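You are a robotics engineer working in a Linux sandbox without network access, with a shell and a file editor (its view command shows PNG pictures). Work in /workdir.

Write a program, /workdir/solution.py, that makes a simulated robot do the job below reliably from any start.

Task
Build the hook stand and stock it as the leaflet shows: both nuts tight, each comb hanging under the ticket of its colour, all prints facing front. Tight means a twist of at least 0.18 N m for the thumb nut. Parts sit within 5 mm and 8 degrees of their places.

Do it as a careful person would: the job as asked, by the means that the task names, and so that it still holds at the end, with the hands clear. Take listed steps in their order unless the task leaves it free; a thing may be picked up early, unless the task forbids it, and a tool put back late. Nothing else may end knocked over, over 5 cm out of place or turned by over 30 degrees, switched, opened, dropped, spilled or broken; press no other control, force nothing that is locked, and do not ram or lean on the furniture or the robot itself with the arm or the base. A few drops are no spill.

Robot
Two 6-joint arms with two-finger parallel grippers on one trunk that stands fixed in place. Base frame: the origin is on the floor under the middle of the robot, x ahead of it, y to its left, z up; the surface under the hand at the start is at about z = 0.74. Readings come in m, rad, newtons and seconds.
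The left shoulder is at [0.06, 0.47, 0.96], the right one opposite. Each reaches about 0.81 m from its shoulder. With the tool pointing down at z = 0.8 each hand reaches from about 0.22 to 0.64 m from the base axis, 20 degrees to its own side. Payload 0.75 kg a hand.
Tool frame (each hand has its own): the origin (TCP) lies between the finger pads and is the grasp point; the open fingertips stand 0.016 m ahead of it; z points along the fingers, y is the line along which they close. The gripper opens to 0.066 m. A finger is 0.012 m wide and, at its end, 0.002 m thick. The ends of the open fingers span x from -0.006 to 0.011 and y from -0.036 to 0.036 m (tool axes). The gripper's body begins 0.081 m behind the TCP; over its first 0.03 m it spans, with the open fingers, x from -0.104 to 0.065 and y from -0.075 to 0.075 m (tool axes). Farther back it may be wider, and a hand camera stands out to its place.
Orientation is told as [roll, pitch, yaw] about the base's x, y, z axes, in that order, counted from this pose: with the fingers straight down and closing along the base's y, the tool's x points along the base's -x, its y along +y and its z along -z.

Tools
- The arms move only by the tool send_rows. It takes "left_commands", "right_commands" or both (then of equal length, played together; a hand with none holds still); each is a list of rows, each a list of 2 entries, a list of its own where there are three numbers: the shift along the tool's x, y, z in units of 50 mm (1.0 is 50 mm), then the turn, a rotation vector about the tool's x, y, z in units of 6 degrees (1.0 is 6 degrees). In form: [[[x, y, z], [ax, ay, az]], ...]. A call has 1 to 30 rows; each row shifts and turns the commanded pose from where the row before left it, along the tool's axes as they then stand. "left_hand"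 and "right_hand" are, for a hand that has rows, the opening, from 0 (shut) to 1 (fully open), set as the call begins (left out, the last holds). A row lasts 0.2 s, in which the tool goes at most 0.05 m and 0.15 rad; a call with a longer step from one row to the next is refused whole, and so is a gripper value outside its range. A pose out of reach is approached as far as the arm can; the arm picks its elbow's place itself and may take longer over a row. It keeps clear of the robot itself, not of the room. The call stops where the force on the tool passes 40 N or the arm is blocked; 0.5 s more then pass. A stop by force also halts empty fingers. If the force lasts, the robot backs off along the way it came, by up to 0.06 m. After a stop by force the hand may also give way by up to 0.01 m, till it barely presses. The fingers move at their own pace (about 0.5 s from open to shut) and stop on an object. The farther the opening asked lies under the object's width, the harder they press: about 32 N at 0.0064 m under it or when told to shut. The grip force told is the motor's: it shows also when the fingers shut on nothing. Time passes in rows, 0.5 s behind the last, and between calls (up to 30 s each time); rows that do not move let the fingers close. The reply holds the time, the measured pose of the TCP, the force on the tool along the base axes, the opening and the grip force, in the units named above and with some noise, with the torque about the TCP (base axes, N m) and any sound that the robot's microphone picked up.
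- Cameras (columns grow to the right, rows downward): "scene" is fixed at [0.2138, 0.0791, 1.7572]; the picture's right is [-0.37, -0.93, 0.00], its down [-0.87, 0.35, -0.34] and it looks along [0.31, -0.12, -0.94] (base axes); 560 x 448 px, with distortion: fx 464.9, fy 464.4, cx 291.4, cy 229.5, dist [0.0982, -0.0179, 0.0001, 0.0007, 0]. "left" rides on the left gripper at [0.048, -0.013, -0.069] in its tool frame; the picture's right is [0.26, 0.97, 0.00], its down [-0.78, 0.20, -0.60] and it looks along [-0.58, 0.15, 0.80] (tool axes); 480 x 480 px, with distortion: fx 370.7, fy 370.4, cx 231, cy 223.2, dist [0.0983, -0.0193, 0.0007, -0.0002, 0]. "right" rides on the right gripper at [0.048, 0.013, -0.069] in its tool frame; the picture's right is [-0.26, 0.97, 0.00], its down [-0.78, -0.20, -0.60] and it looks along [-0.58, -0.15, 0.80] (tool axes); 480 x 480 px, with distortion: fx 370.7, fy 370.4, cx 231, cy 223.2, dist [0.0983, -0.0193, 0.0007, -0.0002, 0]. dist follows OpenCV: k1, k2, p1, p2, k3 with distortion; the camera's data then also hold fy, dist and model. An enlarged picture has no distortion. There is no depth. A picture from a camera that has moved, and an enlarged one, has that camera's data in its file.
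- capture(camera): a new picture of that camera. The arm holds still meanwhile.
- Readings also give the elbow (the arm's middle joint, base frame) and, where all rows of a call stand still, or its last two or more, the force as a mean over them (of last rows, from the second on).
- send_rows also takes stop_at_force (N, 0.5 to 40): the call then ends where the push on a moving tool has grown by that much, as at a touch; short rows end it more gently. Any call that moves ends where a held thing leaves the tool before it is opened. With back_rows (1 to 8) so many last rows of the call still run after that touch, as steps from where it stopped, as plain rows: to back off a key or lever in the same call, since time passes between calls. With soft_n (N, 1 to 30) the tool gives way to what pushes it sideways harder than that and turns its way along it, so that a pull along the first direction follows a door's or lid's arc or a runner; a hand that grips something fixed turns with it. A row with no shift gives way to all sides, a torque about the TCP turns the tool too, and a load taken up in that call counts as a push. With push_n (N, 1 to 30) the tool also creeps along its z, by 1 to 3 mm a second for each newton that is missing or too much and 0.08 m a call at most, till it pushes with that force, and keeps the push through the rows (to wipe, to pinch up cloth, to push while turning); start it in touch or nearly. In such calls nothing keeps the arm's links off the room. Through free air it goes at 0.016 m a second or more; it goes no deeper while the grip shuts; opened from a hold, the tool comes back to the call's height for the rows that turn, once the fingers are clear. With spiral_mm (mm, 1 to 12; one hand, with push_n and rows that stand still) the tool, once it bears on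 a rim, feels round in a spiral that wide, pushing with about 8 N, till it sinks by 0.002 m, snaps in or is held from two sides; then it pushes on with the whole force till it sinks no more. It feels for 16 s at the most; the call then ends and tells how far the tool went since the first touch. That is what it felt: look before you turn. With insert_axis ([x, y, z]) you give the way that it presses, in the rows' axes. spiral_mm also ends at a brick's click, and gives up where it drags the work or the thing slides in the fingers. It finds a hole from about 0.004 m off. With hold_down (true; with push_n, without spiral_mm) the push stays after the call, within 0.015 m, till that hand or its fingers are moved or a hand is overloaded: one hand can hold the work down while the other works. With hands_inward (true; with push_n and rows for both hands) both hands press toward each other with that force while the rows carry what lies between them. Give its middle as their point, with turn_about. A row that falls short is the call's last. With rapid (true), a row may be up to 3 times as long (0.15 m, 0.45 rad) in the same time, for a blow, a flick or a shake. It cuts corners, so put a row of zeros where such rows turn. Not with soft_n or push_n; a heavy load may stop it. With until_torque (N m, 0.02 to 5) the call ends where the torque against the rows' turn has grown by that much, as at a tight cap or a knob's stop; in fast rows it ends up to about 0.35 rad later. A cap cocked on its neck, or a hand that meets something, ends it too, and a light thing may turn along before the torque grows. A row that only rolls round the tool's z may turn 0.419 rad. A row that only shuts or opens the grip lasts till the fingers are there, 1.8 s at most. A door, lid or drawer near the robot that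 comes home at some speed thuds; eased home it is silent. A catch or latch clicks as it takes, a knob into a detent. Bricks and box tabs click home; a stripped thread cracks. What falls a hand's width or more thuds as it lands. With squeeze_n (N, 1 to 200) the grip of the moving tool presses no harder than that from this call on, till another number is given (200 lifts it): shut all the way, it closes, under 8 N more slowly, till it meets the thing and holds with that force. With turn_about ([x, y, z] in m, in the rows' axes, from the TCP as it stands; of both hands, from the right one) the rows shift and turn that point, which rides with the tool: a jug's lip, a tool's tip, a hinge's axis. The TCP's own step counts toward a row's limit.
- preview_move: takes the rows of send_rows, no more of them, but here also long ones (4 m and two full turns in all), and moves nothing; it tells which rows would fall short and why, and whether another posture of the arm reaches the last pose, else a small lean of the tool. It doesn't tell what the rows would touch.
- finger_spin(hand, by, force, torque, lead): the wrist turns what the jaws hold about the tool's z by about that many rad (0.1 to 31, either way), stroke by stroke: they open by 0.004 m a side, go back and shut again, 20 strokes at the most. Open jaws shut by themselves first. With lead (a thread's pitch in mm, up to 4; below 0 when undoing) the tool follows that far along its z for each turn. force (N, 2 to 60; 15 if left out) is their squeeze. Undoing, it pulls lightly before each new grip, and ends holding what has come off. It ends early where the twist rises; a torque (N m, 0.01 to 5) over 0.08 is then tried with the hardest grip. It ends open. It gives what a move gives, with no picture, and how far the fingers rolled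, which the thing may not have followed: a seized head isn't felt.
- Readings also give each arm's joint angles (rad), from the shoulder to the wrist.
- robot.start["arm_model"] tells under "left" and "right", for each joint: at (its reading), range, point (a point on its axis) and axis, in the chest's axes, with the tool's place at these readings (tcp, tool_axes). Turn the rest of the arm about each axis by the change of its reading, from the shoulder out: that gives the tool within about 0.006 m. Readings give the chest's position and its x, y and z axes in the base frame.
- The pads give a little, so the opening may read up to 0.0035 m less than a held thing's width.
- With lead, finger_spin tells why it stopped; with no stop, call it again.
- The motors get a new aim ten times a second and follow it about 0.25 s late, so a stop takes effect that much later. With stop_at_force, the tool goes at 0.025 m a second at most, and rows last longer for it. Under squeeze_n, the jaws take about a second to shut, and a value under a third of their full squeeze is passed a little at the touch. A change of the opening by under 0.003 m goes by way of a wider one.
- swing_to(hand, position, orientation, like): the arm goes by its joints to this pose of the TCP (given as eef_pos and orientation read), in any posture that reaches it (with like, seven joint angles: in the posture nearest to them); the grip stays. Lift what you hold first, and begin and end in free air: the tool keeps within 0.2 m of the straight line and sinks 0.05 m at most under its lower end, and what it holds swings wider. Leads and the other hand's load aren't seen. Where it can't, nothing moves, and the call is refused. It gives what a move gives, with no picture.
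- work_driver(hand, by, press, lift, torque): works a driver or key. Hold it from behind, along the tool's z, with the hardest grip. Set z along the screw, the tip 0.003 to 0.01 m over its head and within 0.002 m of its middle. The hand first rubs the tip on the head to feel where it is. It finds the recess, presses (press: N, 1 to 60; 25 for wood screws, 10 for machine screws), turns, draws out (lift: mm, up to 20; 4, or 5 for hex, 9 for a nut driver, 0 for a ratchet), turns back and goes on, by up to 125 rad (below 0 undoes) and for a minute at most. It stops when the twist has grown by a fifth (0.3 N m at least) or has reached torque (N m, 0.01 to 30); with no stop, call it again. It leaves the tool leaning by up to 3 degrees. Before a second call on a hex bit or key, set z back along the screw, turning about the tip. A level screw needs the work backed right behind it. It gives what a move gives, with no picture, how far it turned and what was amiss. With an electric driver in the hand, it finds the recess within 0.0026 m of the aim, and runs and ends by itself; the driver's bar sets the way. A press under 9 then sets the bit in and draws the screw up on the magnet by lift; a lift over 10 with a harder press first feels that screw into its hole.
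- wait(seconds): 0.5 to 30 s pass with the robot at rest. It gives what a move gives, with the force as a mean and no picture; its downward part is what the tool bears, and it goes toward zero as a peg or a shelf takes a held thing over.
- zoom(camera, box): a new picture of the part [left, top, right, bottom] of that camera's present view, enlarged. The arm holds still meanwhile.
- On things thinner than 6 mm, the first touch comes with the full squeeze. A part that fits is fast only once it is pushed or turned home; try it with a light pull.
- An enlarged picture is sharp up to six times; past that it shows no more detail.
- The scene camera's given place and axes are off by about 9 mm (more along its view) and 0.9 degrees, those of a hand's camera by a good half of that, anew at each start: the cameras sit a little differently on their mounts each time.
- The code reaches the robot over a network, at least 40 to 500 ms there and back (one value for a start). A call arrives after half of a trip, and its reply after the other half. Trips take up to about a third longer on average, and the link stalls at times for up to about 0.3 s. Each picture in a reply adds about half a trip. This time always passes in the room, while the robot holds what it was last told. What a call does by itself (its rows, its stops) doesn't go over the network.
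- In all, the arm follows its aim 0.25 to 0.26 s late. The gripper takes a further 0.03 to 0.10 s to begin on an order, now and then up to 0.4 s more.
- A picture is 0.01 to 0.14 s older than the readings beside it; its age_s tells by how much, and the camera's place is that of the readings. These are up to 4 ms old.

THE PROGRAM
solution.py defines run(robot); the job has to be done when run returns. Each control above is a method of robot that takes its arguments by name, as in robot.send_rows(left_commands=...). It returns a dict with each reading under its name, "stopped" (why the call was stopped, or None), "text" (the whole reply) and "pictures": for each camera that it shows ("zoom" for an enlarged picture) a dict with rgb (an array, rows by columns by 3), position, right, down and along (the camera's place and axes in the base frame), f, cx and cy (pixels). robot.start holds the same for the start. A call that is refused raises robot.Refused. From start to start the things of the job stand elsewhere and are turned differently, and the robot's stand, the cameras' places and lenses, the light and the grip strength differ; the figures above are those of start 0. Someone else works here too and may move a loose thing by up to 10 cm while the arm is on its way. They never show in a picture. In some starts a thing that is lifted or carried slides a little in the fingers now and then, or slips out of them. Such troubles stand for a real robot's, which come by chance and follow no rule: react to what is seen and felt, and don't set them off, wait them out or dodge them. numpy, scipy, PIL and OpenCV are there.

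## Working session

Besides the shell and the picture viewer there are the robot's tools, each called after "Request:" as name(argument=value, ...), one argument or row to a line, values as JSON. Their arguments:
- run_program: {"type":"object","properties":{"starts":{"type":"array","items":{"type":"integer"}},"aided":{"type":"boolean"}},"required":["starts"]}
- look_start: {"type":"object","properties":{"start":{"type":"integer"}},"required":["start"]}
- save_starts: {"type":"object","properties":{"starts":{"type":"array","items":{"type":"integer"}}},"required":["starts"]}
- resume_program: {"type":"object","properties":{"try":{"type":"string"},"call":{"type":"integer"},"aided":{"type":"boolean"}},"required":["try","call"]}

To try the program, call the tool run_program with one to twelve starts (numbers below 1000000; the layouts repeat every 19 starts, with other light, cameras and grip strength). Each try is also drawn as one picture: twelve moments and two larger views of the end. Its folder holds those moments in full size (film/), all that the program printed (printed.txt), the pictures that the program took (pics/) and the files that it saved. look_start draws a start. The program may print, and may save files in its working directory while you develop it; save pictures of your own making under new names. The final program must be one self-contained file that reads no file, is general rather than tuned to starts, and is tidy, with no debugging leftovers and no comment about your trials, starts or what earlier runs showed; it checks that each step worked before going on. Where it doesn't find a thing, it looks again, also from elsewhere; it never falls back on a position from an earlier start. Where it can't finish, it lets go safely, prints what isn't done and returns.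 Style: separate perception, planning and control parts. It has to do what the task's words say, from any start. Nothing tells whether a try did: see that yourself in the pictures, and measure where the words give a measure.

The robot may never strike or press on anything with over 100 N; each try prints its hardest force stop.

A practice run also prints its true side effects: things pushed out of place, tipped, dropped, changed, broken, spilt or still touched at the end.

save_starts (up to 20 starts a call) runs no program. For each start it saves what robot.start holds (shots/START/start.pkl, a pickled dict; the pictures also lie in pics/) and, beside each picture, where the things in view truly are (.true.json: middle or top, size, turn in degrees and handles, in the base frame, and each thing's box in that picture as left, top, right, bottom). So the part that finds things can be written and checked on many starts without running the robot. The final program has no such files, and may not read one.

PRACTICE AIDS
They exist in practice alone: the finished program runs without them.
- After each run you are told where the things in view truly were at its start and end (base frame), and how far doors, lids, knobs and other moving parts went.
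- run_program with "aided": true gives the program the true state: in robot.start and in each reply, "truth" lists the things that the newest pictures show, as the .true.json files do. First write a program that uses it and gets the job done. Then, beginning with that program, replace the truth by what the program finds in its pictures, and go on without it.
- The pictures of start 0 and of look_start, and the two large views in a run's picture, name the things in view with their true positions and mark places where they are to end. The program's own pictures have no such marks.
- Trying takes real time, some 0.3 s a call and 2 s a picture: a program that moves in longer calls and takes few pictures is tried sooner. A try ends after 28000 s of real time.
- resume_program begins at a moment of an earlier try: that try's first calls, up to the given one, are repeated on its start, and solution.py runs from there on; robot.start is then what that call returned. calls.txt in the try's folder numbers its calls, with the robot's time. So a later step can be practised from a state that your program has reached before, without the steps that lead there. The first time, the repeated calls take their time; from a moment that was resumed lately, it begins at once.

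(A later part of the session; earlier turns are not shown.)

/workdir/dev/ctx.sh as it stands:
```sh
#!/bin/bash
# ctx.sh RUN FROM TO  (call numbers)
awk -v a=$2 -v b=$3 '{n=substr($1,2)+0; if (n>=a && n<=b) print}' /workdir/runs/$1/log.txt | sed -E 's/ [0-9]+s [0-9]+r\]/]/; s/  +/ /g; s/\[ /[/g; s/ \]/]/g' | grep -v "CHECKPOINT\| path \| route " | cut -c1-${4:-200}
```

```bash
cd /workdir; dev/ctx.sh 049_start118 1150 1400 170 | cut -c1-170 | head -230
```

```text
[1150] truth pink comb [371. 59. 856.] -90.0 1 moved 3
[1150] step err [0.6 -0.7 2.5] 0.3d lag [-2.9 -12.8 11.3 -3.8 -7.7 1.6] F [4.4 -2. 9.7] s 0.5 off [0.9 -2. 0. 1. -2. 0.]
[1151] truth pink ticket [424. 58. 932.] -90.0 2 moved 2
[1152] truth pink comb [373. 59. 854.] -90.0 3 moved 3
[1152] truth pink ticket [423. 59. 933.] -90.0 3 moved 2
[1152] width 20.8 -> 20.9 force 0.1
[1156] look165 x1.0 342_zoom:0.41/896 343_left:0.62/839 344_zoom:0.37/940 | pink ticket:0.61/146 | left hand [0.2 0. 0.3 0.1 0.1 0.2]; right hand [-0.1 -0.1 0.2 0. -0. -0
[1156] look166 x3.5 342_zoom:0.42/893 343_left:0.63/834 344_zoom:0.37/939 | pink ticket:0.63/145 | pink ticket [-0. -0.2 -0. -0.4 -1.7 0.5]; base [-0. 0. 0. 0. 0. 0.] 4.4
[1156] look167 x3.5 342_zoom:0.43/892 343_left:0.63/833 344_zoom:0.36/939 | pink ticket:0.62/144 | right hand [0. -0. -0. 0. -0. 0.]; pink ticket [-1.1 1.9 -0.4 -0.4 -1.6
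[1156] done; misfit [0.7 1.7] True
[1156] CARRY green ticket left cost 0.02 width 3 open [20.8 20.8] from [360.3 271.2 746. 0.2 0.] to [419.9 109.5 910.2 0.5 0.5] depth 11 z [0. -1.7 -9.8] [-0.1 -1.7 -9.8]
[1159] look168 x1.0 345_left:0.76/353 | green ticket:0.69/49 | left hand [0.4 -0.4 0. 0.1 0. -0.]; green ticket [0. 0.1 0. -0.7 -0.4 -0.1] 0.4s
[1161] step err [-0.1 -0.3 0.7] 0.3d lag [1.3 -1. 7.9 2. -9.9 5.5] F [1.7 -0.5 4.9] 
[1162] step err [0.2 -0.2 0.4] 0.2d lag [1.6 -0.9 8.5 1.3 -10.6 5.6] F [3. -0.8 4.3] 
[1163] look169 x1.0 346_left:0.69/342 | green ticket:0.53/65 | left hand [-0.6 0.2 -0.2 0. -0.1 -0.1]; green ticket [0.1 -0.2 0. -0.1 -0.5 -0.1] 0.5s
[1163] look170 x3.5 346_left:0.70/346 | green ticket:0.55/69 | left hand [-0.1 -0. 0.1 -0. -0.1 -0.1]; green ticket [-0.2 -0.2 0. -0.2 -0.3 -0.] 0.5s
[1164] step err [-2.1 1.1 -1.2] 0.7d lag [1.8 -1.7 8.5 -0.6 -12.8 8.1] F [-6.2 2.7 4.3] 
[1165] step err [1.3 0. 1.4] 0.3d lag [1.3 -0.7 8.4 -0.6 -12.9 6.6] F [-0.4 0.8 4.3] 
[1166] step err [0.8 0.1 0.2] 0.7d lag [0.9 -0.3 7.8 0.5 -11.1 4.8] F [1.9 -0.6 4.8] 
[1167] width 0.0 -> 2.1 force 26.0
[1168] truth green ticket [365. 289. 795.] -90.0 1 moved 29
[1169] truth green ticket [337. 208. 1021.] -89.0 1 moved 242
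[1170] truth green ticket [425. 126. 960.] -89.0 2 moved 135
[1170] lookout False 4.3s
[1172] truth green ticket [426. 125. 961.] -89.0 1 moved 2
[1174] look171 x1.0 347_zoom:0.37/718 348_zoom:0.40/886 349_right:0.57/1001 350_left:0.68/571 | green ticket:0.79/153 hook:0.66/378 | left hand [0.5 -0.2 0.7 -0. 0.1 0.1]
[1174] watch: s 29.5 off [2.6 -1.1 0.4 2.7 -1.1 -0.4] turn 4.4 spread [1.6 3.3 1.4 3.1 2.4 1.9]
[1175] truth green ticket [422. 127. 955.] -90.0 3 moved 7
[1175] step err [-0.1 0.4 -0.] 0.2d lag [0.9 -15. 21.1 -5. -16.5 3.2] F [12.7 -10.2 2.5] s 24.0 off [-0.1 0.4 0.1 -0.1 0.4 0.1]
[1176] truth green ticket [422. 127. 950.] -90.0 3 moved 5
[1176] step err [-0.4 0.8 -0.7] 0.2d lag [0.9 -12.6 15.8 -5. -12.6 3.9] F [2.6 -1.9 4.6] s 19.0 off [-0.4 0.8 -0. -0.4 0.8 -0.1]
[1177] truth green ticket [422. 127. 947.] -90.0 3 moved 3
[1177] step err [-0.1 0.6 -0.3] 0.2d lag [0.9 -11.9 14.4 -5. -11.9 3.9] F [1.1 -2.5 5.2] s 16.3 off [-0.2 0.7 0.1 -0.2 0.7 0.]
[1178] truth green ticket [423. 127. 944.] -90.0 3 moved 3
[1178] step err [0.2 0.2 -1.3] 0.3d lag [0.9 -12.7 14.4 -5. -11.6 3.9] F [-0.2 -0.6 4.3] s 13.3 off [0.1 0.4 0.1 0.1 0.4 0.]
[1181] look172 x1.0 351_zoom:0.41/621 352_zoom:0.45/940 353_left:0.69/568 | green ticket:0.71/150 hook:0.69/276 | left hand [-0. -0.5 -0.5 0.1 0.1 0.1]; right hand [-0.2 
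[1181] watch: s 12.0 off [0.3 -0.9 -0.3 0.4 -0.9 0.2] turn 1.7 spread [1.6 2.7 1.3 2.8 2.5 1.6]
[1182] truth green ticket [423. 126. 942.] -90.0 2 moved 2
[1182] step err [0.6 -0.7 -0.7] 0.4d lag [0.2 -13.1 13.9 -3.2 -9.7 3.6] F [-9.7 9.1 -2.9] s 10.8 off [0.6 -0.9 -0.2 0.6 -0.9 -0.]
[1183] truth green ticket [422. 127. 956.] -90.0 2 moved 14
[1183] step err [-0.1 0.6 -0.8] 0.2d lag [0.2 -12.9 12.7 -4.1 -9.1 1.8] F [-0.9 0. -6.5] s 24.3 off [0. 0.4 -0. -0.1 0.4 0.]
[1184] truth green ticket [423. 127. 952.] -90.0 2 moved 4
[1184] step err [0.8 -0.2 0.3] 0.2d lag [0.2 -13.3 13.7 -4.1 -9.2 2.2] F [1.8 -1.1 4.8] s 20.0 off [0.8 -0.1 -0.1 0.8 -0.1 -0.]
[1185] truth green ticket [423. 127. 948.] -90.0 2 moved 4
[1185] step err [0. 0.4 -0.4] 0.1d lag [0.2 -13.3 13.5 -4.1 -9.3 2.2] F [5.4 -4.3 4.] s 16.3 off [0.2 0.4 -0. 0.2 0.4 0.]
[1186] truth green ticket [423. 127. 946.] -90.0 2 moved 2
[1186] step err [0.6 -0. -0.2] 0.2d lag [0.2 -13.4 13.5 -4.1 -8.9 2.2] F [2.7 -2.2 4.9] s 14.5 off [0.6 0.1 -0.1 0.6 0.1 -0.1]
[1187] truth green ticket [423. 127. 944.] -90.0 2 moved 2
[1187] step err [0.4 -0.2 1.3] 0.3d lag [0.2 -13.4 14.4 -4.1 -9.5 2.2] F [4.6 -3.3 4.1] s 12.8 off [0.5 -0.2 0. 0.5 -0.2 0.1]
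[1188] step err [0.2 -0.1 2.7] 0.3d lag [0.2 -13.4 16.4 -4.1 -11.8 2.3] F [3. -2.5 3.] s 12.5 off [0.4 -0.1 -0. 0.4 -0.1 0.]
[1189] truth green ticket [423. 127. 937.] -90.0 2 moved 7
[1189] step err [-0. 0.3 -1.3] 0.4d lag [0.2 -13.3 15. -4.1 -10.3 3.1] F [1.6 -1.4 5.] s 5.3 off [-0. 0.3 -0.1 0.1 0.3 -0.1]
[1190] truth green ticket [423. 127. 932.] -90.0 2 moved 5
[1190] step err [0.2 -0.1 -0.3] 0.0d lag [0.2 -13.5 15.1 -4.1 -10.1 3.2] F [1.9 -1.5 6.1] s 0.8 off [0.2 0.2 -0.1 0.3 0.2 -0.1]
[1191] truth green comb [369. 127. 856.] -89.0 0 moved 3
[1191] step err [0.8 0.2 2.8] 0.4d lag [0.2 -12.2 15.2 -4.1 -9.8 3.7] F [6. -4.2 16.] s 0.5 off [1.3 0.2 -0.1 1.4 0.2 0.]
[1192] truth orange ticket [423. -8. 933.] -90.0 5 moved 2
[1193] truth green comb [371. 127. 854.] -89.0 2 moved 3
[1193] width 20.8 -> 20.9 force 0.1
[1197] look173 x1.0 354_zoom:0.40/835 355_left:0.71/768 356_zoom:0.41/880 | green ticket:0.72/132 | left hand [0.2 -0.2 -0.3 0.1 -0.1 -0.1]; right hand [0.1 0.5 0. -0. -0
[1197] done; misfit [0.8 1.5] True
[1197] CARRY sign left cost 1.00 width 4 open [22. 22.] from [280.2 306. 746. 0.2 0.] to [316.8 6.9 757.3 0.1 17.2] depth 6 z [0. -0. -10.] [3. -0. -9.6] xz -0.0 strain 0
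[1200] look174 x1.0 357_left:0.70/520 | sign:0.96/85 | left hand [-0.2 -1.2 0.5 0. 0.1 0.1]; sign [-0.1 0.2 0. 0.2 -0.4 0.1]; base [0.2 -1.3 0.1 -0. 0. -0.1] 0.5s
[1202] step err [0.2 0.6 1.] 0.4d lag [-0.6 7.4 5.3 2. -9.7 4.9] F [2.1 -1. 5.5] 
[1203] step err [0.3 -1.2 0.7] 0.1d lag [0.6 6.9 7.8 2.7 -13. 2.8] F [2.6 -1.4 5.] 
[1204] look175 x1.0 358_left:0.71/436 | sign:0.81/109 | left hand [0.1 0.5 0.1 -0.1 0.2 -0.]; sign [0.2 0. 0. 0.2 0.1 -0.]; base [0.2 -1.5 0.1 0.1 0. 0.2] 0.5s
[1205] step err [0.6 -0.6 0.6] 0.3d lag [0.7 7.1 8.7 2.8 -13.7 -0.9] F [2. -2.1 6.7] 
[1206] step err [-0.1 0.3 0.4] 0.3d lag [0.7 7.7 8.4 1.4 -14. 0.7] F [1.7 -2.3 5.1] 
[1207] step err [1.3 0.1 0.4] 0.5d lag [-0.4 8.1 8.4 1.4 -13.2 0.7] F [1.3 -1.8 6.] 
[1208] width 0.0 -> 3.0 force 25.7
[1211] lookout [45.1 -255.9 156.4] 2.9s
[1219] look176 x1.0 359_zoom:0.44/538 360_zoom:0.43/573 361_zoom:0.64/692 362_zoom:0.61/394 363_right:0.59/839 364_left:0.58/449 | sign:0.64/641 base:0.51/1463 | left han
[1219] watch: s 28.8 off [-0.8 -0.3 1.4 -0.4 -0.3 -2.3] turn 2.1 spread [0.7 2.6 1.7 0.9 1.2 0.5]
[1220] step err [0.4 0.1 -1.] 0.4d lag [-3.7 -18. 18.3 -8.7 -18.9 -3.6] F [5.9 -14.4 -3.9] s 25.3 off [-0.2 0.1 0.4 -0.3 0.1 -0.5]
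[1221] step err [-0.1 -0.5 0.4] 0.3d lag [-3.3 -17.2 17.5 -9.5 -17.4 -1.8] F [-5.1 11.3 2.5] s 19.8 off [-0. -0.5 0.4 -0. -0.5 -0.2]
[1222] step err [0.2 -1.1 0.9] 0.3d lag [-3.2 -16.4 17.5 -9.8 -15.6 1.1] F [-2.9 6.9 3.] s 15.5 off [0.5 -1.2 0.3 0.6 -1.2 0.4]
[1223] step err [-0.8 0.8 -0.8] 0.3d lag [-2.8 -16.2 16.2 -10.4 -15.1 1.6] F [0. -2.9 3.4] s 11.3 off [-0.7 0.5 -0.1 -0.7 0.5 -0.2]
[1224] step err [-0.4 -0.8 0.1] 0.2d lag [-2.8 -16.4 16.8 -8.3 -15.2 1.6] F [-4.7 12. 2.1] s 10.0 off [-0.6 -0.7 -0.1 -0.5 -0.7 0.]
[1229] look177 x1.0 365_zoom:0.45/531 366_zoom:0.45/572 367_zoom:0.66/686 368_zoom:0.60/398 369_left:0.48/477 | sign:0.75/567 base:0.44/1250 | left hand [0.1 0.1 -0.2 0. 
[1229] watch: s 11.3 off [-0.3 -2.1 -0.3 -0.3 -2.1 0.1] turn 1.1 spread [0.6 1.6 1.4 0.8 1.1 0.4]
[1230] step err [0.4 -0.5 -0.1] 0.3d lag [-3.2 -16.4 16.6 -7.8 -14. 0.1] F [-1.8 5.7 0.9] s 10.3 off [0.6 -0.5 -0.2 0.2 -0.5 0.1]
[1231] step err [-0.1 0.4 -0.1] 0.3d lag [-3.2 -16.4 16.2 -7.5 -13.9 -0.2] F [2.3 -7.7 1.4] s 9.3 off [0.2 0.3 -0.2 -0.3 0.3 0.]
[1232] step err [-0.1 1.4 0.] 0.3d lag [-3.2 -16.2 14.8 -8.1 -14.9 -0.] F [0. 0.8 4.] s 6.3 off [0.1 1.4 0.2 -0.3 1.4 -0.2]
[1233] step err [0.1 0.3 0.9] 0.2d lag [-3.2 -15.4 14.3 -7.4 -14.7 -0.5] F [-4.5 9.7 4.5] s 4.3 off [0.2 0.5 -0.1 -0.1 0.5 -0.1]
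[1234] step err [0.1 -0.1 2.8] 0.2d lag [-3.2 -14. 14.1 -7.6 -15.3 0.1] F [-0.2 -2. 10.5] s 4.0 off [0.3 0.4 -0.1 0.3 0.4 0.1]
[1235] step err [0.1 -0.1 5.8] 0.2d lag [-2.2 -11.5 14.3 -8. -17.9 -0.] F [-2.9 0.5 16.4] s 3.8 off [0.5 0.3 -0. 0.5 0.3 0.2]
[1236] step err [0.1 -0.2 8.9] 0.1d lag [-2.2 -7.7 14.7 -6.9 -21.5 -1.7] F [-3.8 3.5 20.9] s 3.8 off [0.6 0.1 -0.2 0.7 0.1 0.2]
[1242] look178 x1.0 370_zoom:0.44/506 371_zoom:0.46/557 372_zoom:0.58/542 373_zoom:0.53/387 374_left:0.44/463 | sign:0.65/432 base:0.46/1158 | left hand [-0.2 0.1 -0.2 0.
[1242] watch: s 3.3 off [0.6 0.1 -0.7 1. 0.1 0.9] turn 0.9 spread [1.5 3.1 2.2 1.2 2.3 0.5]
[1243] step err [1. 1.5 0.1] 0.3d lag [-3.2 -14.3 12.1 -8.7 -13.1 1.3] F [0.2 2.1 -7.5] s 10.5 off [0.9 1.5 -0.2 1.4 1.5 0.]
[1244] step err [-0.2 -0.4 1.1] 0.4d lag [-2.8 -13.6 11.7 -9.4 -12.8 0.9] F [1.3 -3.4 -6.2] s 18.3 off [0.4 -0.4 0.1 0.3 -0.4 0.4]
[1250] look179 x1.0 375_zoom:0.45/537 376_zoom:0.45/562 377_zoom:0.61/723 378_zoom:0.54/429 379_right:0.50/838 380_left:0.50/484 | sign:0.73/634 base:0.45/1500 | left han
[1250] watch: s 19.3 off [0.9 0.2 0.6 0.7 0.3 0.1] turn 0.5 spread [0.6 2.4 1.5 0.8 1.1 0.4]
[1251] step err [1.7 -0.6 1.] 0.6d lag [-3.3 -13.2 11.5 -10.3 -11.6 0.9] F [-3.1 6.6 3.2] s 15.0 off [2.1 -0.5 1. 1.7 -0.5 0.9]
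[1252] step err [-0.7 -0.1 -0.5] 0.4d lag [-3.5 -13.1 11.5 -8.9 -11. -1.5] F [-2.9 8.3 2.8] s 11.5 off [-0.3 -0.1 -0.1 -1. -0.1 -0.1]
[1253] step err [-0.3 0.4 -1.4] 0.5d lag [-3.9 -13.6 11.5 -7.5 -10.4 -2.7] F [-3.5 7. 4.2] s 8.5 off [-0.1 0.3 -0.1 -0.8 0.3 -0.]
[1258] look180 x1.0 381_zoom:0.42/531 382_zoom:0.42/577 383_zoom:0.58/653 384_zoom:0.53/433 385_left:0.42/468 | sign:0.59/568 base:0.46/1213 | left hand [-1.8 0.4 1.5 0.3
[1258] watch: s 8.5 off [0.1 0.3 0.1 -0.7 0.3 -0.3] turn 0.4 spread [0.6 2.7 1.6 0.8 1.3 0.5]
[1259] step err [0.5 -1.3 -0.3] 0.5d lag [-3.9 -14.5 13.1 -6.1 -10.7 -4.4] F [-5.9 12.9 1.6] s 7.3 off [0.9 -1.2 0.1 -0.1 -1.2 -0.2]
[1260] step err [0.6 0.4 -0.2] 0.2d lag [-3.9 -14.9 13.6 -6.7 -11.4 -4.1] F [6.4 -12.7 -6.4] s 6.5 off [0.7 0.2 0.2 0.8 0.2 -0.2]
[1261] step err [-0.9 2.5 -1.7] 0.6d lag [-3.5 -14.7 11.3 -7.9 -11.3 -3.] F [3.2 -8.9 -5.5] s 19.3 off [-1.4 2.5 -0.1 -1.3 2.5 -1.3]
[1262] step err [0.1 1.2 0.6] 0.3d lag [-4. -14.1 11. -6.9 -12.2 -3.6] F [-5.1 10.7 2.3] s 15.3 off [0.1 1.2 0.4 0.4 1.2 0.2]
[1263] step err [0.2 0.1 0.7] 0.4d lag [-4.2 -13.4 10.4 -6.9 -11.6 -1.8] F [-5.4 8.9 2.7] s 12.5 off [0.2 0.3 0.1 0.8 0.3 0.3]
[1264] step err [-0.1 -0.7 0.1] 0.4d lag [-4.2 -13.4 10.4 -6.1 -11.2 -2.7] F [-3.8 8.3 3.3] s 10.0 off [-0.2 -0.6 -0.2 0.2 -0.6 0.3]
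[1265] step err [0.3 -0.3 0.8] 0.3d lag [-4.2 -13.2 10.6 -6.7 -11.5 -2.7] F [0.7 -3. 3.8] s 7.8 off [0.2 -0.4 -0.2 0.4 -0.4 0.2]
[1266] step err [0.1 0.9 0.4] 0.2d lag [-4.2 -12.9 10.3 -6.8 -12. -2.8] F [0.9 -3.4 4.3] s 5.3 off [0.1 0.8 -0.2 0.3 0.8 -0.]
[1267] step err [0.9 0.5 2.2] 0.2d lag [-4.2 -12.1 10.8 -7. -13.5 -3.1] F [-7.1 12.1 8.] s 4.5 off [0.8 0.7 0. 1.2 0.7 -0.1]
[1268] step err [0.2 -0.2 5.6] 0.4d lag [-4.2 -9.6 10.6 -7.5 -15.1 -2.2] F [-2.1 -0.8 15.] s 4.0 off [0.9 0.4 -0. 1.7 0.4 0.3]
[1269] step err [0.1 -1.7 8.7] 0.4d lag [-4.2 -6. 11.4 -7. -17.7 -2.9] F [-4.5 3.3 17.4] s 3.8 off [1.2 -1.4 -0.4 2. -1.4 0.7]
[1275] look181 x1.0 386_zoom:0.41/510 387_zoom:0.44/559 388_zoom:0.54/556 389_zoom:0.53/389 390_left:0.45/459 | sign:0.59/441 base:0.46/1163 | left hand [-0.2 0.2 0.6 0.1
[1275] watch: s 2.5 off [2.2 -3.1 -2.9 2. -3. 3.] turn 3.2 spread [2.2 3. 4.1 2.4 2.5 0.7]
[1276] step err [0.7 0.1 -0.5] 0.2d lag [-4.6 -12.8 9.4 -7.3 -10. -1.8] F [-5.3 13.1 2.2] s 9.0 off [0.6 0.1 -0.1 0.7 0.1 0.1]
[1277] step err [0.7 0.7 0.3] 0.2d lag [-5.4 -13. 10.4 -7. -11.8 -1.8] F [5.6 -12.4 -4.6] s 16.3 off [0.5 0.7 0.5 1. 0.7 0.5]
[1277] lookout [-129.9 -225. 156.4] 2.3s
[1285] look182 x1.0 391_zoom:0.40/536 392_zoom:0.42/571 393_zoom:0.54/573 394_zoom:0.51/416 395_right:0.60/707 396_left:0.40/472 | sign:0.50/595 base:0.46/1500 | left han
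[1285] look183 x3.5 391_zoom:0.43/532 392_zoom:0.43/569 393_zoom:0.57/575 394_zoom:0.54/428 395_right:0.61/717 396_left:0.33/481 | sign:0.56/611 | left hand [-0.7 0.2 0.3
[1285] watch: s 22.3 off [3.3 1.5 0.3 0.7 1.5 1.7] turn 2.1 spread [1.2 1.8 1.9 1.2 1.3 0.8]
[1286] step err [-0. -0.9 -0.5] 0.2d lag [-5.6 -14.1 12. -5.5 -12. -4.1] F [-4.9 13. 1.4] s 19.0 off [-0.1 -0.9 -0.1 -0.4 -0.9 -0.1]
[1287] step err [0.2 0.1 -0.9] 0.1d lag [-5.7 -14.9 12.4 -5.8 -12. -3.1] F [1.6 -3.1 3.3] s 14.0 off [-0.2 -0.1 -0.1 -0.3 -0.1 -0.1]
[1288] step err [0.9 -0.6 -0.8] 0.1d lag [-5.7 -16.4 14.1 -6.9 -12.4 -2.9] F [-5.8 9.6 2.6] s 11.0 off [0.9 -0.6 0.1 0.8 -0.6 -0.]
[1289] step err [1.2 -1. 0.2] 0.2d lag [-5.7 -16.4 14.5 -8.4 -11.3 -2.5] F [3.5 -9.2 2.1] s 10.0 off [1.5 -1.2 -0. 1.3 -1.2 0.2]
[1294] look184 x1.0 397_zoom:0.39/544 398_zoom:0.38/571 399_zoom:0.47/496 400_zoom:0.48/428 401_left:0.40/471 | sign:0.44/545 base:0.40/1250 | left hand [-1.8 1. 0.8 0.2 
[1294] look185 x3.5 397_zoom:0.40/542 398_zoom:0.39/571 399_zoom:0.50/495 400_zoom:0.51/424 401_left:0.36/465 | sign:0.50/532 | left hand [-0.5 0. 0.5 0.1 -0. 0.1]; right
[1294] watch: s 8.3 off [1.3 1. -0.8 1.1 1. 0.9] turn 0.8 spread [1.1 2.7 1.8 1.2 1.3 1.]
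[1295] step err [0.8 -0.5 1.4] 0.3d lag [-5.9 -15.3 13.9 -8.7 -10.3 -2.2] F [-4.6 14.6 2.8] s 8.8 off [0.8 -0.5 -0.3 0.8 -0.5 0.2]
[1296] step err [-0. 0.1 -0.4] 0.5d lag [-5.9 -18.6 14.4 -9.4 -10.9 -0.4] F [3.8 -7.7 5.6] s 7.3 off [-0.2 0. -0.2 0.5 0. 0.3]
[1297] step err [0.7 0.1 2.4] 0.8d lag [-5.9 -17.4 14.3 -9.5 -11.4 0.3] F [-0.3 3.7 5.8] s 6.5 off [0.1 0.1 -0.3 1.4 0.1 0.5]
[1298] step err [1.9 -1.7 5.8] 0.7d lag [-5.9 -15. 14.5 -10.3 -11.6 0.9] F [-4. 13.4 8.] s 6.3 off [1.9 -1.7 -0.4 2.1 -1.7 0.6]
[1299] step err [3.7 -2.9 8.8] 1.1d lag [-5.9 -11.7 15.1 -12.7 -11.7 -0.2] F [0.3 -3.1 16.5] s 6.0 off [4.1 -2.9 -0.6 3.2 -2.9 0.7]
[1305] look186 x1.0 402_zoom:0.39/548 403_zoom:0.40/589 404_zoom:0.42/421 405_zoom:0.42/399 406_left:0.38/433 | sign:0.44/455 base:0.38/1250 | left hand [-0.1 0. 0.2 -0. 
[1305] look187 x3.5 402_zoom:0.40/544 403_zoom:0.40/585 404_zoom:0.38/418 405_zoom:0.38/393 406_left:0.32/423 | sign:0.53/426 | left hand [-0.7 0.2 0.2 0. 0.1 0.1]; right
[1305] watch: s 3.5 off [4.5 -4.9 0.3 7.8 -4.8 -0.2] turn 1.8 spread [1.1 2.7 2.9 1.7 1.5 1.]
[1306] step err [-0.5 -0.5 0.5] 0.2d lag [-5.9 -18.1 14.2 -9.7 -10.9 1.2] F [5.7 -14.8 -3.7] s 11.0 off [-0.7 -0.5 -0.1 -0.4 -0.5 0.1]
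[1307] step err [-2.4 2.3 -1.9] 0.4d lag [-5.8 -17.5 11.3 -7.6 -10.7 -0.4] F [3.7 -6.1 -6.] s 17.0 off [-2.9 2.2 -1.3 -2.7 2.2 -1.7]
[1313] look188 x1.0 407_zoom:0.41/530 408_zoom:0.42/561 409_zoom:0.54/557 410_zoom:0.55/430 411_right:0.62/711 412_left:0.38/454 | sign:0.49/608 base:0.51/1494 | left han
[1313] look189 x3.5 407_zoom:0.43/530 408_zoom:0.41/563 409_zoom:0.54/557 410_zoom:0.56/430 411_right:0.62/716 412_left:0.38/457 | sign:0.49/609 | left hand [-0.3 0.5 0.1
[1313] watch: s 20.0 off [-2.1 0.6 -0.5 -2.1 0.6 -1.6] turn 0.6 spread [1.2 2.2 2. 1.2 1.3 0.8]
[1314] step err [0.4 0.6 -0.4] 0.2d lag [-6.2 -17.9 11.6 -7.5 -11.3 -2.1] F [1.3 -2.5 3.7] s 14.3 off [0.2 0.6 0.3 -0. 0.6 -0.]
[1315] step err [0.6 -1.8 1.4] 0.3d lag [-6.1 -17.6 12.4 -7.5 -10.7 -3.4] F [-6. 12.7 2.1] s 12.8 off [1.3 -1.7 0.5 0.8 -1.7 0.7]
[1316] step err [-0.3 0.3 0.6] 0.3d lag [-6.1 -17.6 13.5 -6.3 -12.5 -5.] F [3. -6.4 1.2] s 10.5 off [-0. 0.3 0.1 -0.6 0.3 -0.1]
[1321] look190 x1.0 413_zoom:0.44/532 414_zoom:0.45/572 415_zoom:0.53/499 416_zoom:0.56/433 417_left:0.34/468 | sign:0.58/551 base:0.42/1250 | left hand [0.8 0.2 -0.7 -0.
[1321] watch: s 9.0 off [-0.6 2.1 0.3 -0.8 2.1 -0.1] turn 1.3 spread [0.9 2.6 1.8 1.2 1.1 0.8]
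[1322] step err [-0.6 0.4 0.2] 0.2d lag [-5.9 -16.4 11.4 -6.7 -10.9 -4.6] F [1.6 -1.8 4.3] s 8.3 off [-0.5 0.4 -0.2 -0.7 0.4 0.1]
[1323] step err [-1.2 1.2 -0.2] 0.3d lag [-4.9 -16.2 11.4 -7.1 -12.1 -4.6] F [-3.3 5.8 4.2] s 5.0 off [-1.1 1.3 0.2 -1.5 1.3 -0.2]
[1324] step err [0.7 -1.7 2.7] 0.4d lag [-5. -14.7 11. -7.1 -10.8 -4.6] F [-4.9 12.5 5.5] s 4.8 off [0.9 -1.7 -0.4 0.4 -1.7 0.2]
[1325] step err [0.9 -1.2 5.4] 0.4d lag [-5. -12.5 11.8 -7.1 -12.1 -5.6] F [-0.9 -1.5 8.4] s 4.0 off [2.1 -3.2 -0.5 1.3 -3.1 0.7]
[1326] step err [-0. 0.2 6.7] 0.5d lag [-5. -9.7 12.5 -6.3 -15.6 -5.] F [-4.6 7.8 12.7] s 1.8 off [1.6 -2.9 -0.7 1.9 -2.9 0.8]
[1327] step err [0.3 -0.3 2.8] 0.4d lag [-5. -8.5 12.5 -6.5 -16.3 -3.8] F [-3. 2.1 11.2] s 1.8 off [1.6 -3.2 -1. 2.6 -3.2 0.8]
[1328] step err [0.2 -0.3 6.1] 0.1d lag [-5. -6.2 13.4 -5.9 -19.1 -4.5] F [-3.5 2.3 15.5] s 1.8 off [1.8 -3.5 -1. 3. -3.5 1.]
[1329] step err [0.3 -0.4 8.7] 0.3d lag [-5. -2.4 13.6 -5.9 -22.1 -4.8] F [-6.7 9.8 20.5] s 1.5 off [2.1 -4.1 -1.1 3.6 -4. 1.3]
[1331] width 22.0 -> 22.0 force 0.1
[1332] step err [-0.5 0.9 -2.7] 0.3d lag [-5.3 -11.9 11.7 -5. -14.9 -4.8] F [2.2 -3. 4.6] 
[1333] step err [-0.2 0.4 -1.6] 0.3d lag [-5.7 -12.7 10.5 -4.2 -12.7 -7.2] F [1.4 -2.3 4.4] 
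[1334] step err [-0.9 -0.5 -0.2] 0.3d lag [-5.5 -13.1 11.8 -1.1 -13.3 -11.1] F [0.7 -1.2 3.3] 
[1335] step err [-2.7 -1.1 -1.3] 0.4d lag [-3.1 -12.4 8.5 -2. -9.4 -6.4] F [-1.3 -3.1 5.3] 
[1336] width 22.0 -> 22.4 force 0.9
[1341] look191 x1.0 418_zoom:0.42/570 419_left:0.54/541 420_zoom:0.40/518 421_zoom:0.48/364 | sign:0.33/394 | left hand [4.2 -2.1 -3.4 -0.3 0.5 -0.8]; right hand [3.1 3.1
[1341] look192 x3.5 418_zoom:0.49/590 419_left:0.68/571 420_zoom:0.69/515 421_zoom:0.70/369 | sign:0.89/450 | left hand [0.2 -0. -0.2 -0. 0. -0.1]; right hand [-0. -0.2 0
[1342] step err [0.7 -0.6 2.4] 0.7d lag [-4.2 -7.2 12.9 -6.8 -13.5 -6.] F [-2.3 5.9 -4.] 
[1343] step err [0.3 -0.8 -1.5] 0.2d lag [-4.5 -8.9 12.7 -7.1 -9.4 -5.3] F [-2.3 1.1 3.5] 
[1344] step err [-0.7 2.5 -2.3] 0.2d lag [-5. -8.8 9.2 -6.5 -8.3 -5.9] F [0.6 -2.8 3.8] 
[1345] step err [1.5 0.4 0.3] 0.2d lag [-5.4 -9.3 10.2 -8.6 -9.6 -4.8] F [-6.6 15.3 6.5] 
[1346] width 3.0 -> 2.7 force 1.9
[1347] step err [-0.3 -1.5 4.] 0.6d lag [-4.3 -4.8 9.1 -9.9 -8.8 -1.2] F [5.3 -12.9 0.] 
[1348] step err [-1. -3.7 3.5] 0.5d lag [-2.8 -3.8 12.4 -8.2 -10. -2.6] F [0. -5.8 11.5] 
[1349] step err [0.4 -1.8 3.4] 0.4d lag [-2.7 -2.2 13.4 -7.7 -10.3 -4.5] F [3.4 -15.7 0.3] 
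[1350] width 22.0 -> 22.0 force 0.1
[1351] step err [0.7 5. -7.] 1.0d lag [-5.6 -7.5 10.2 -7. -10.3 -1.9] F [-5.1 13. 2.6] 
[1352] step err [-0.9 0.1 -0.9] 0.6d lag [-4.8 -9.2 13.8 -5.6 -13. -5.8] F [1. -1.9 -4.5] 
[1353] step err [-2.5 -0.1 -4.3] 0.5d lag [-3.5 -12.3 13. -3.4 -10.9 -7.] F [0.5 -2.9 4.] 
[1354] step err [-1.8 -0.6 -0.9] 0.2d lag [-1.6 -13.3 14. -2.2 -12.1 -6.5] F [3.3 -12.2 -4.6] 
[1355] width 22.0 -> 22.2 force 0.2
[1360] look193 x1.0 422_zoom:0.50/606 423_left:0.70/577 424_zoom:0.66/553 425_zoom:0.68/384 | sign:0.91/420 | left hand [-0.4 -0.1 -0.1 -0. -0. 0.]; right hand [0. 0.1 -0
[1361] step err [1. 0.5 -0.2] 0.5d lag [-3.3 -17.1 17.3 -6.7 -16.5 -6.7] F [-4.4 12.3 1.6] 
[1362] step err [0.4 -1.2 2.] 0.4d lag [-4.3 -14.4 17.2 -4.3 -13.8 -7.2] F [0.2 -2.3 3.5] 
[1363] step err [-0.8 2.1 -0.6] 0.2d lag [-4.5 -12.7 13.2 -4. -12.5 -8.4] F [0.2 -4.2 5.] 
[1364] step err [-0.3 1.1 0.3] 0.5d lag [-3.8 -12.8 13.6 -5.2 -15.5 -7.4] F [-5.7 12.4 5.2] 
[1365] width 3.0 -> 2.8 force 1.5
[1366] step err [2.4 -1.6 4.2] 0.8d lag [-4.7 -8.8 13.3 -9.1 -12.6 -7.3] F [3.5 -6.6 -0.6] 
[1367] step err [1.2 -3.5 3.9] 0.8d lag [-4.7 -7.4 15.9 -9.1 -11. -6.6] F [2.6 -7.1 10.9] 
[1368] step err [-0.2 -2.3 3.8] 0.9d lag [-3.9 -4.2 14. -10.8 -7.6 -5.2] F [3.6 -14.2 0.4] 
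[1369] width 22.0 -> 22.2 force 0.0
[1370] step err [-0.2 4.7 -5.7] 0.6d lag [-5.6 -8.3 10.9 -9.8 -9.1 -4.7] F [-3.1 13.4 2.4] 
[1371] step err [-0.3 1.8 -2.9] 0.5d lag [-6.2 -10.4 10.3 -8.6 -9.8 -4.2] F [-3.9 11.2 3.2] 
[1372] step err [-1.6 0.8 -2.8] 0.8d lag [-6.1 -13.1 12.1 -3.9 -12.4 -8.9] F [-0.2 0.5 4.5] 
[1373] step err [-3.9 -0.2 -1.7] 0.8d lag [-4.4 -13.1 11.3 2.3 -12.3 -12.3] F [-1. -4.1 2.1] 
[1374] width 22.0 -> 22.6 force 1.0
[1379] look194 x1.0 426_zoom:0.50/607 427_left:0.70/583 428_zoom:0.68/556 429_zoom:0.68/382 | sign:0.91/424 | left hand [-0.1 0.3 0.1 0. -0. -0.]; right hand [-0.1 -0.1 0
[1379] done; misfit [8.5 22.9] False
[1379] TROUBLE Trouble('no sign can be brought to its place') ['work:2913', 'stepping:3202', 'advance:2892', 'fill:2859']
[1380] search195 base 0.57 [379.1 6.9 739.7 0.1 0.2] 1.6s
[1393] look196 x1.0 434_left:0.61/836 435_zoom:0.61/513 436_right:0.58/670 437_zoom:0.64/687 438_zoom:0.43/436 | sign:0.95/299 | left hand [-0.2 1.1 0.2 -0.2 -0. -0.1]; r
[1395] TROUBLE Trouble('no sign can be brought to its place') ['work:2913', 'stepping:3202', 'advance:2892', 'fill:2859']
[1396] search197 base 0.61 [379.1 7. 740. 0.2 0.] 1.4s
```

```bash
cd /workdir; cat dev/ctx.sh; cat dev/hooks.py | head -150; ls runs/049_start118 | head -20; ls runs/049_start118 | grep state | tail -8
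```

```text
#!/bin/bash
# ctx.sh RUN FROM TO  (call numbers)
awk -v a=$2 -v b=$3 '{n=substr($1,2)+0; if (n>=a && n<=b) print}' /workdir/runs/$1/log.txt | sed -E 's/ [0-9]+s [0-9]+r\]/]/; s/  +/ /g; s/\[ /[/g; s/ \]/]/g' | grep -v "CHECKPOINT\| path \| route " | cut -c1-${4:-200}


# ---------------------------------------------------------------- development only
import pickle, time, io, os, traceback
np.set_printoptions(precision=1, suppress=True, linewidth=220)
U = np.array([1e3, 1e3, 1e3, 57.3, 57.3, 57.3])
DEV = dict(calls=0, looks=0, truth={}, t=0.0, t0=time.time(), job=None, save=True)


class _P(pickle.Pickler):
    def persistent_id(self, o):
        if isinstance(o, type) and globals().get(o.__name__) is o and o.__module__ == Frame.__module__: return ("class", o.__name__)
        if isinstance(o, Shape):
            for k, v in SHAPES.items():
                if v is o: return ("shape", k)
        if isinstance(o, Spy): return ("robot", 0)
        if o is DEV["job"].mishaps: return ("dict", 1)
        if isinstance(o, np.ndarray) and o.ndim == 3 and o.shape[0] > 300 and o.shape[1] > 300 and o.dtype == np.float32:
            return ("image", DEV.setdefault("images", {}).get(id(o)))
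        if o is DEV["job"].planner.grasp_sets: return ("dict", 0)


def dump(name, what):
    with open(name, "wb") as f: _P(f).dump(what)


def undump(name, robot=None):
    class _U(pickle.Unpickler):
        def persistent_load(self, p):
            k, v = p
            if k == "image" and name.startswith("/tmp/dry"): return None
            if k == "image":
                import glob
                files = sorted((f for f in glob.glob(os.path.dirname(name) + "/pics/*.png") if "/000_" not in f), key=lambda f: int(os.path.basename(f).split("_")[0]))
                first = min(int(m.split("_")[0]) for m in [os.path.basename(f) for f in files]) if files else 0
                calls = open(os.path.dirname(name) + "/calls.txt").read().splitlines() if os.path.exists(os.path.dirname(name) + "/calls.txt") else []
                import re
                log = open(os.path.dirname(name) + "/log.txt").read(); c0 = int(re.match(r"\[(\d+)", log).group(1))
                if c0 > 10 and any(l.split()[0] == str(c0) and l.split()[-1] in ("zoom", "capture") for l in calls): files = files[1:]
                f = v and int(v.split("_")[0]) < len(files) and files[int(v.split("_")[0])]
                if not f or not os.path.exists(f): return None
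                return cv2.GaussianBlur(cv2.imread(f)[..., ::-1].astype(np.float32), (0, 0), 0.8)
            return {"class": lambda: globals()[v], "shape": lambda: SHAPES[v], "robot": lambda: robot, "dict": dict}[k]()
    r = _U(open(name, "rb")).load()
    for a in (r[0] if isinstance(r, tuple) else r).arms:
        if "lead" in a.__dict__: del a.__dict__["lead"]; a.sense, a.lag_variance = np.zeros(6), 1e-4
    return r


class Spy:
    Refused = None
    def __init__(self, robot):
        self.robot, self.start, self.Refused = robot, robot.start, robot.Refused
        self.note(robot.start)
    def note(self, r):
        DEV["t"] = r.get("time_s", DEV["t"])
        if r.get("truth"):
            DEV["truth"] = r["truth"]; things = r["truth"]["things"] if isinstance(r["truth"], dict) else r["truth"]
            old = DEV.setdefault("old", [])
            for t in things:
                if "centre" not in t: continue
                same = [o for o in old if o["name"] == t["name"]]
                d = [np.linalg.norm(np.subtract(o["centre"], t["centre"])) for o in same]
                if d and min(d) < 0.0016: continue
                if d and min(d) < 0.02: old.remove(same[int(np.argmin(d))])
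                if DEV["calls"] > DEV.get("first", 0): say("  truth", t["name"], np.array(t["centre"]) * 1e3, t.get("yaw"), t.get("tilt"), f"moved {min(d) * 1e3:.0f}" if d else "")
                old.append(t)
    def __getattr__(self, name):
        def call(**kw):
            r = getattr(self.robot, name)(**kw)
            DEV["calls"] += 1; self.note(r)
            if r.get("pictures"):
                DEV["pics"] = DEV.get("pics", -1) + 1
                DEV["last_pic"] = f"{DEV['pics']:03d}_{next(iter(r['pictures']))}.png"
            if r.get("stopped") and "torque grew" not in r["stopped"]: say("STOPPED", name, r["stopped"])
            for line in r["text"].splitlines():
                if "sound" in line.lower() or "heard" in line.lower() or "microphone" in line.lower(): say("SOUND", line)
            if name in ("finger_spin",) or "push_n" in kw: say(name, {k: v for k, v in kw.items() if "commands" not in k}, "|".join(l for l in r["text"].splitlines() if not l.startswith(("left_", "right_", "chest", "time_s"))))
            return r
        return call


def say(*a):
    print(f"[{DEV['calls']} {DEV['t']:.0f}s {time.time() - DEV['t0']:.0f}r]", *a, flush=True)


def wrap_(cls, name):
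    def deco(f):
        old = getattr(cls, name)
        setattr(cls, name, lambda self, *a, **k: f(old, self, *a, **k))
    return deco


def brief(T): return np.r_[T[:3, 3] * 1e3, yaw_of(T) / DEG, tilt_of(T) / DEG]


@wrap_(Eyes, "take")
def _(old, self, arm, reply):
    v = old(self, arm, reply); v.name = DEV.get("last_pic"); DEV.setdefault("images", {})[id(v.image)] = v.name
    return v


@wrap_(Eyes, "measure")
def _(old, self, views, focus=(), scale=1.0):
    DEV["looks"] += 1; n = DEV["looks"]; t = time.process_time()
    if DEV["save"]: dump(f"look{n:03d}.pkl", (DEV["job"], views, focus, scale))
    frames = [a.hand for a in self.arms] + [p for p in dict.fromkeys([*focus, self.world.base]) if p.parent]
    before = [f.local for f in frames]
    fit = old(self, views, focus, scale); DEV["fit"] = fit
    moves = [f"{f.name} {twist_between(b, f.local) * U}" for f, b in zip(frames, before) if np.abs(b - f.local).max() > 2e-4]
    say(f" look{n} x{scale}", " ".join(f"{getattr(v, 'name', '')[:-4]}:{fit.support(view=v):.2f}/{fit.count(view=v)}" for v in views),
        "|", " ".join(f"{p.name}:{fit.seen[p]:.2f}/{fit.count(p)}" for p in focus), "|", "; ".join(moves), f"{time.process_time() - t:.1f}s")
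    return fit


@wrap_(Eyes, "search")
def _(old, self, views, part, *a):
    t = time.process_time(); DEV["looks"] += 1
    if DEV["save"]: dump(f"look{DEV['looks']:03d}.pkl", (DEV["job"], views, part, None))
    r = old(self, views, part, *a); say(f" search{DEV['looks']}", part.name, round(r, 2), r and brief(part.world), f"{time.process_time() - t:.1f}s"); return r


@wrap_(Hands, "carry")
def _(old, self, m):
    H, P = m.part.world @ m.grasp, m.place.pose() @ m.grasp
    say("CARRY", m.part.name, m.arm.side, f"cost {m.cost:.2f} width {m.width * 1e3:.0f} open {np.array(m.openings) * 1e3} from", brief(m.part.world), "to", brief(m.place.pose()),
        "depth", round(m.place.depth * 1e3), "z", H[:3, 2] * 10, P[:3, 2] * 10, "xz", H[2, 0].round(1), f"strain {m.arm.strain(H):.2f} {m.arm.strain(P):.2f}")
    old(self, m)
    say(" done; misfit", np.array(m.place.misfit(m.part)) * [1e3, 57.3], m.part.seated)


@wrap_(Arm, "step_to")
def _(old, self, T, point=PINCH, *a):
    r = old(self, T, point, *a); p = self.held; place = DEV.get("place")
    extra = f"s {place.progress(p) * 1e3:.1f} off {Hands.offsets(p, place).ravel() * 1e3}" if p and place and p.kind != "base" else ""
    say("   step err", (apply(self.hand.world, point) - apply(T, point)) * 1e3, f"{gap_between(T, self.hand.world)[1] / DEG:.1f}d", "lag", self.lag * 1e3, "F", np.array(self.reply[self.side + "_ft_force"]), extra)
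    return r


@wrap_(Arm, "roll")
def _(old, self, goal, *a, **k):
    j = self.joints[5]; r = old(self, goal, *a, **k); say(f"  roll {j:.2f} -> {self.joints[5]:.2f} of {goal:.2f}", k, r, self.reply[self.side + "_wrist_torque"][2]); return r


@wrap_(Arm, "set_width")
def _(old, self, w, **k):
    old(self, w, **k); say(f"  width {w * 1e3:.1f} -> {self.width * 1e3:.1f} force {self.reply[self.side + '_gripper_force']}")


for _n in ("insert", "set_down"):
calls.txt
film
film.png
log.txt
look001.pkl
look002.pkl
look003.pkl
look004.pkl
look005.pkl
look006.pkl
look007.pkl
look008.pkl
look009.pkl
look010.pkl
look011.pkl
look012.pkl
look013.pkl
look014.pkl
look015.pkl
look016.pkl
state1408.pkl
state1421.pkl
state1434.pkl
state1447.pkl
state1460.pkl
state1474.pkl
state1487.pkl
state1500.pkl
```

```bash
cd /workdir; rm -f pics/a.png; python3 dev/look.py 049_start118 177 178 2>&1 | tail -5; cat dev/look.py | head -60
```

```text
[0 0s 4r]  look1 x1.0 365_zoom:0.45/531 366_zoom:0.45/572 367_zoom:0.66/686 368_zoom:0.60/398 369_left:0.48/477 | sign:0.75/567 base:0.44/1250 | left hand [ 0.09  0.11 -0.23  0.01 -0.14  0.02]; right hand [ 0.36 -2.    2.32 -0.17 -0.02  0.02]; sign [-0.94  0.32 -1.06 -0.63 -0.11  0.02]; base [ 0.28  0.15 -0.22  0.09  0.08  0.07] 3.8s
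[0 0s 8r]  look2 x1.0 370_zoom:0.44/506 371_zoom:0.46/557 372_zoom:0.58/542 373_zoom:0.53/387 374_left:0.44/463 | sign:0.65/432 base:0.46/1158 | left hand [-0.22  0.13 -0.23  0.06  0.01  0.07]; right hand [ 0.63 -0.97  0.48 -0.04  0.12  0.03]; sign [ 0.04  0.21  0.4   0.01 -0.61 -0.13]; base [-0.1   0.06 -0.18  0.05 -0.03 -0.01] 3.7s
"""python3 dev/look.py RUN N [N...]: redo measurement N and draw it"""
from base0 import *
globals().update({k:v for k,v in dev().items() if k[:2]!='__'})
def load_look(run,n):
    d=sorted(glob.glob(f'/workdir/runs/{run}*'))[0]
    job,views,focus,scale=undump(f'{d}/look{int(n):03d}.pkl'); DEV['job']=job
    return job,views,focus,scale
if __name__=='__main__':
    ims=[]
    for n in sys.argv[2:]:
        job,views,focus,scale=load_look(sys.argv[1],n)
        if scale is None:
            job.eyes.search(views,focus); fit=Fit(views,job.world.things()[1:],job.eyes.scenery(),{v.camera:doubt(1e-3,1e-3) for v in views}); fit.refine((1,))
        else: fit=job.eyes.measure(views,focus,scale)
        ims+=[draw(v,fit.edges) for v in views]
    sheet(ims,'pics/a.png',min(4,len(ims)) if len(ims)!=6 else 3)
```

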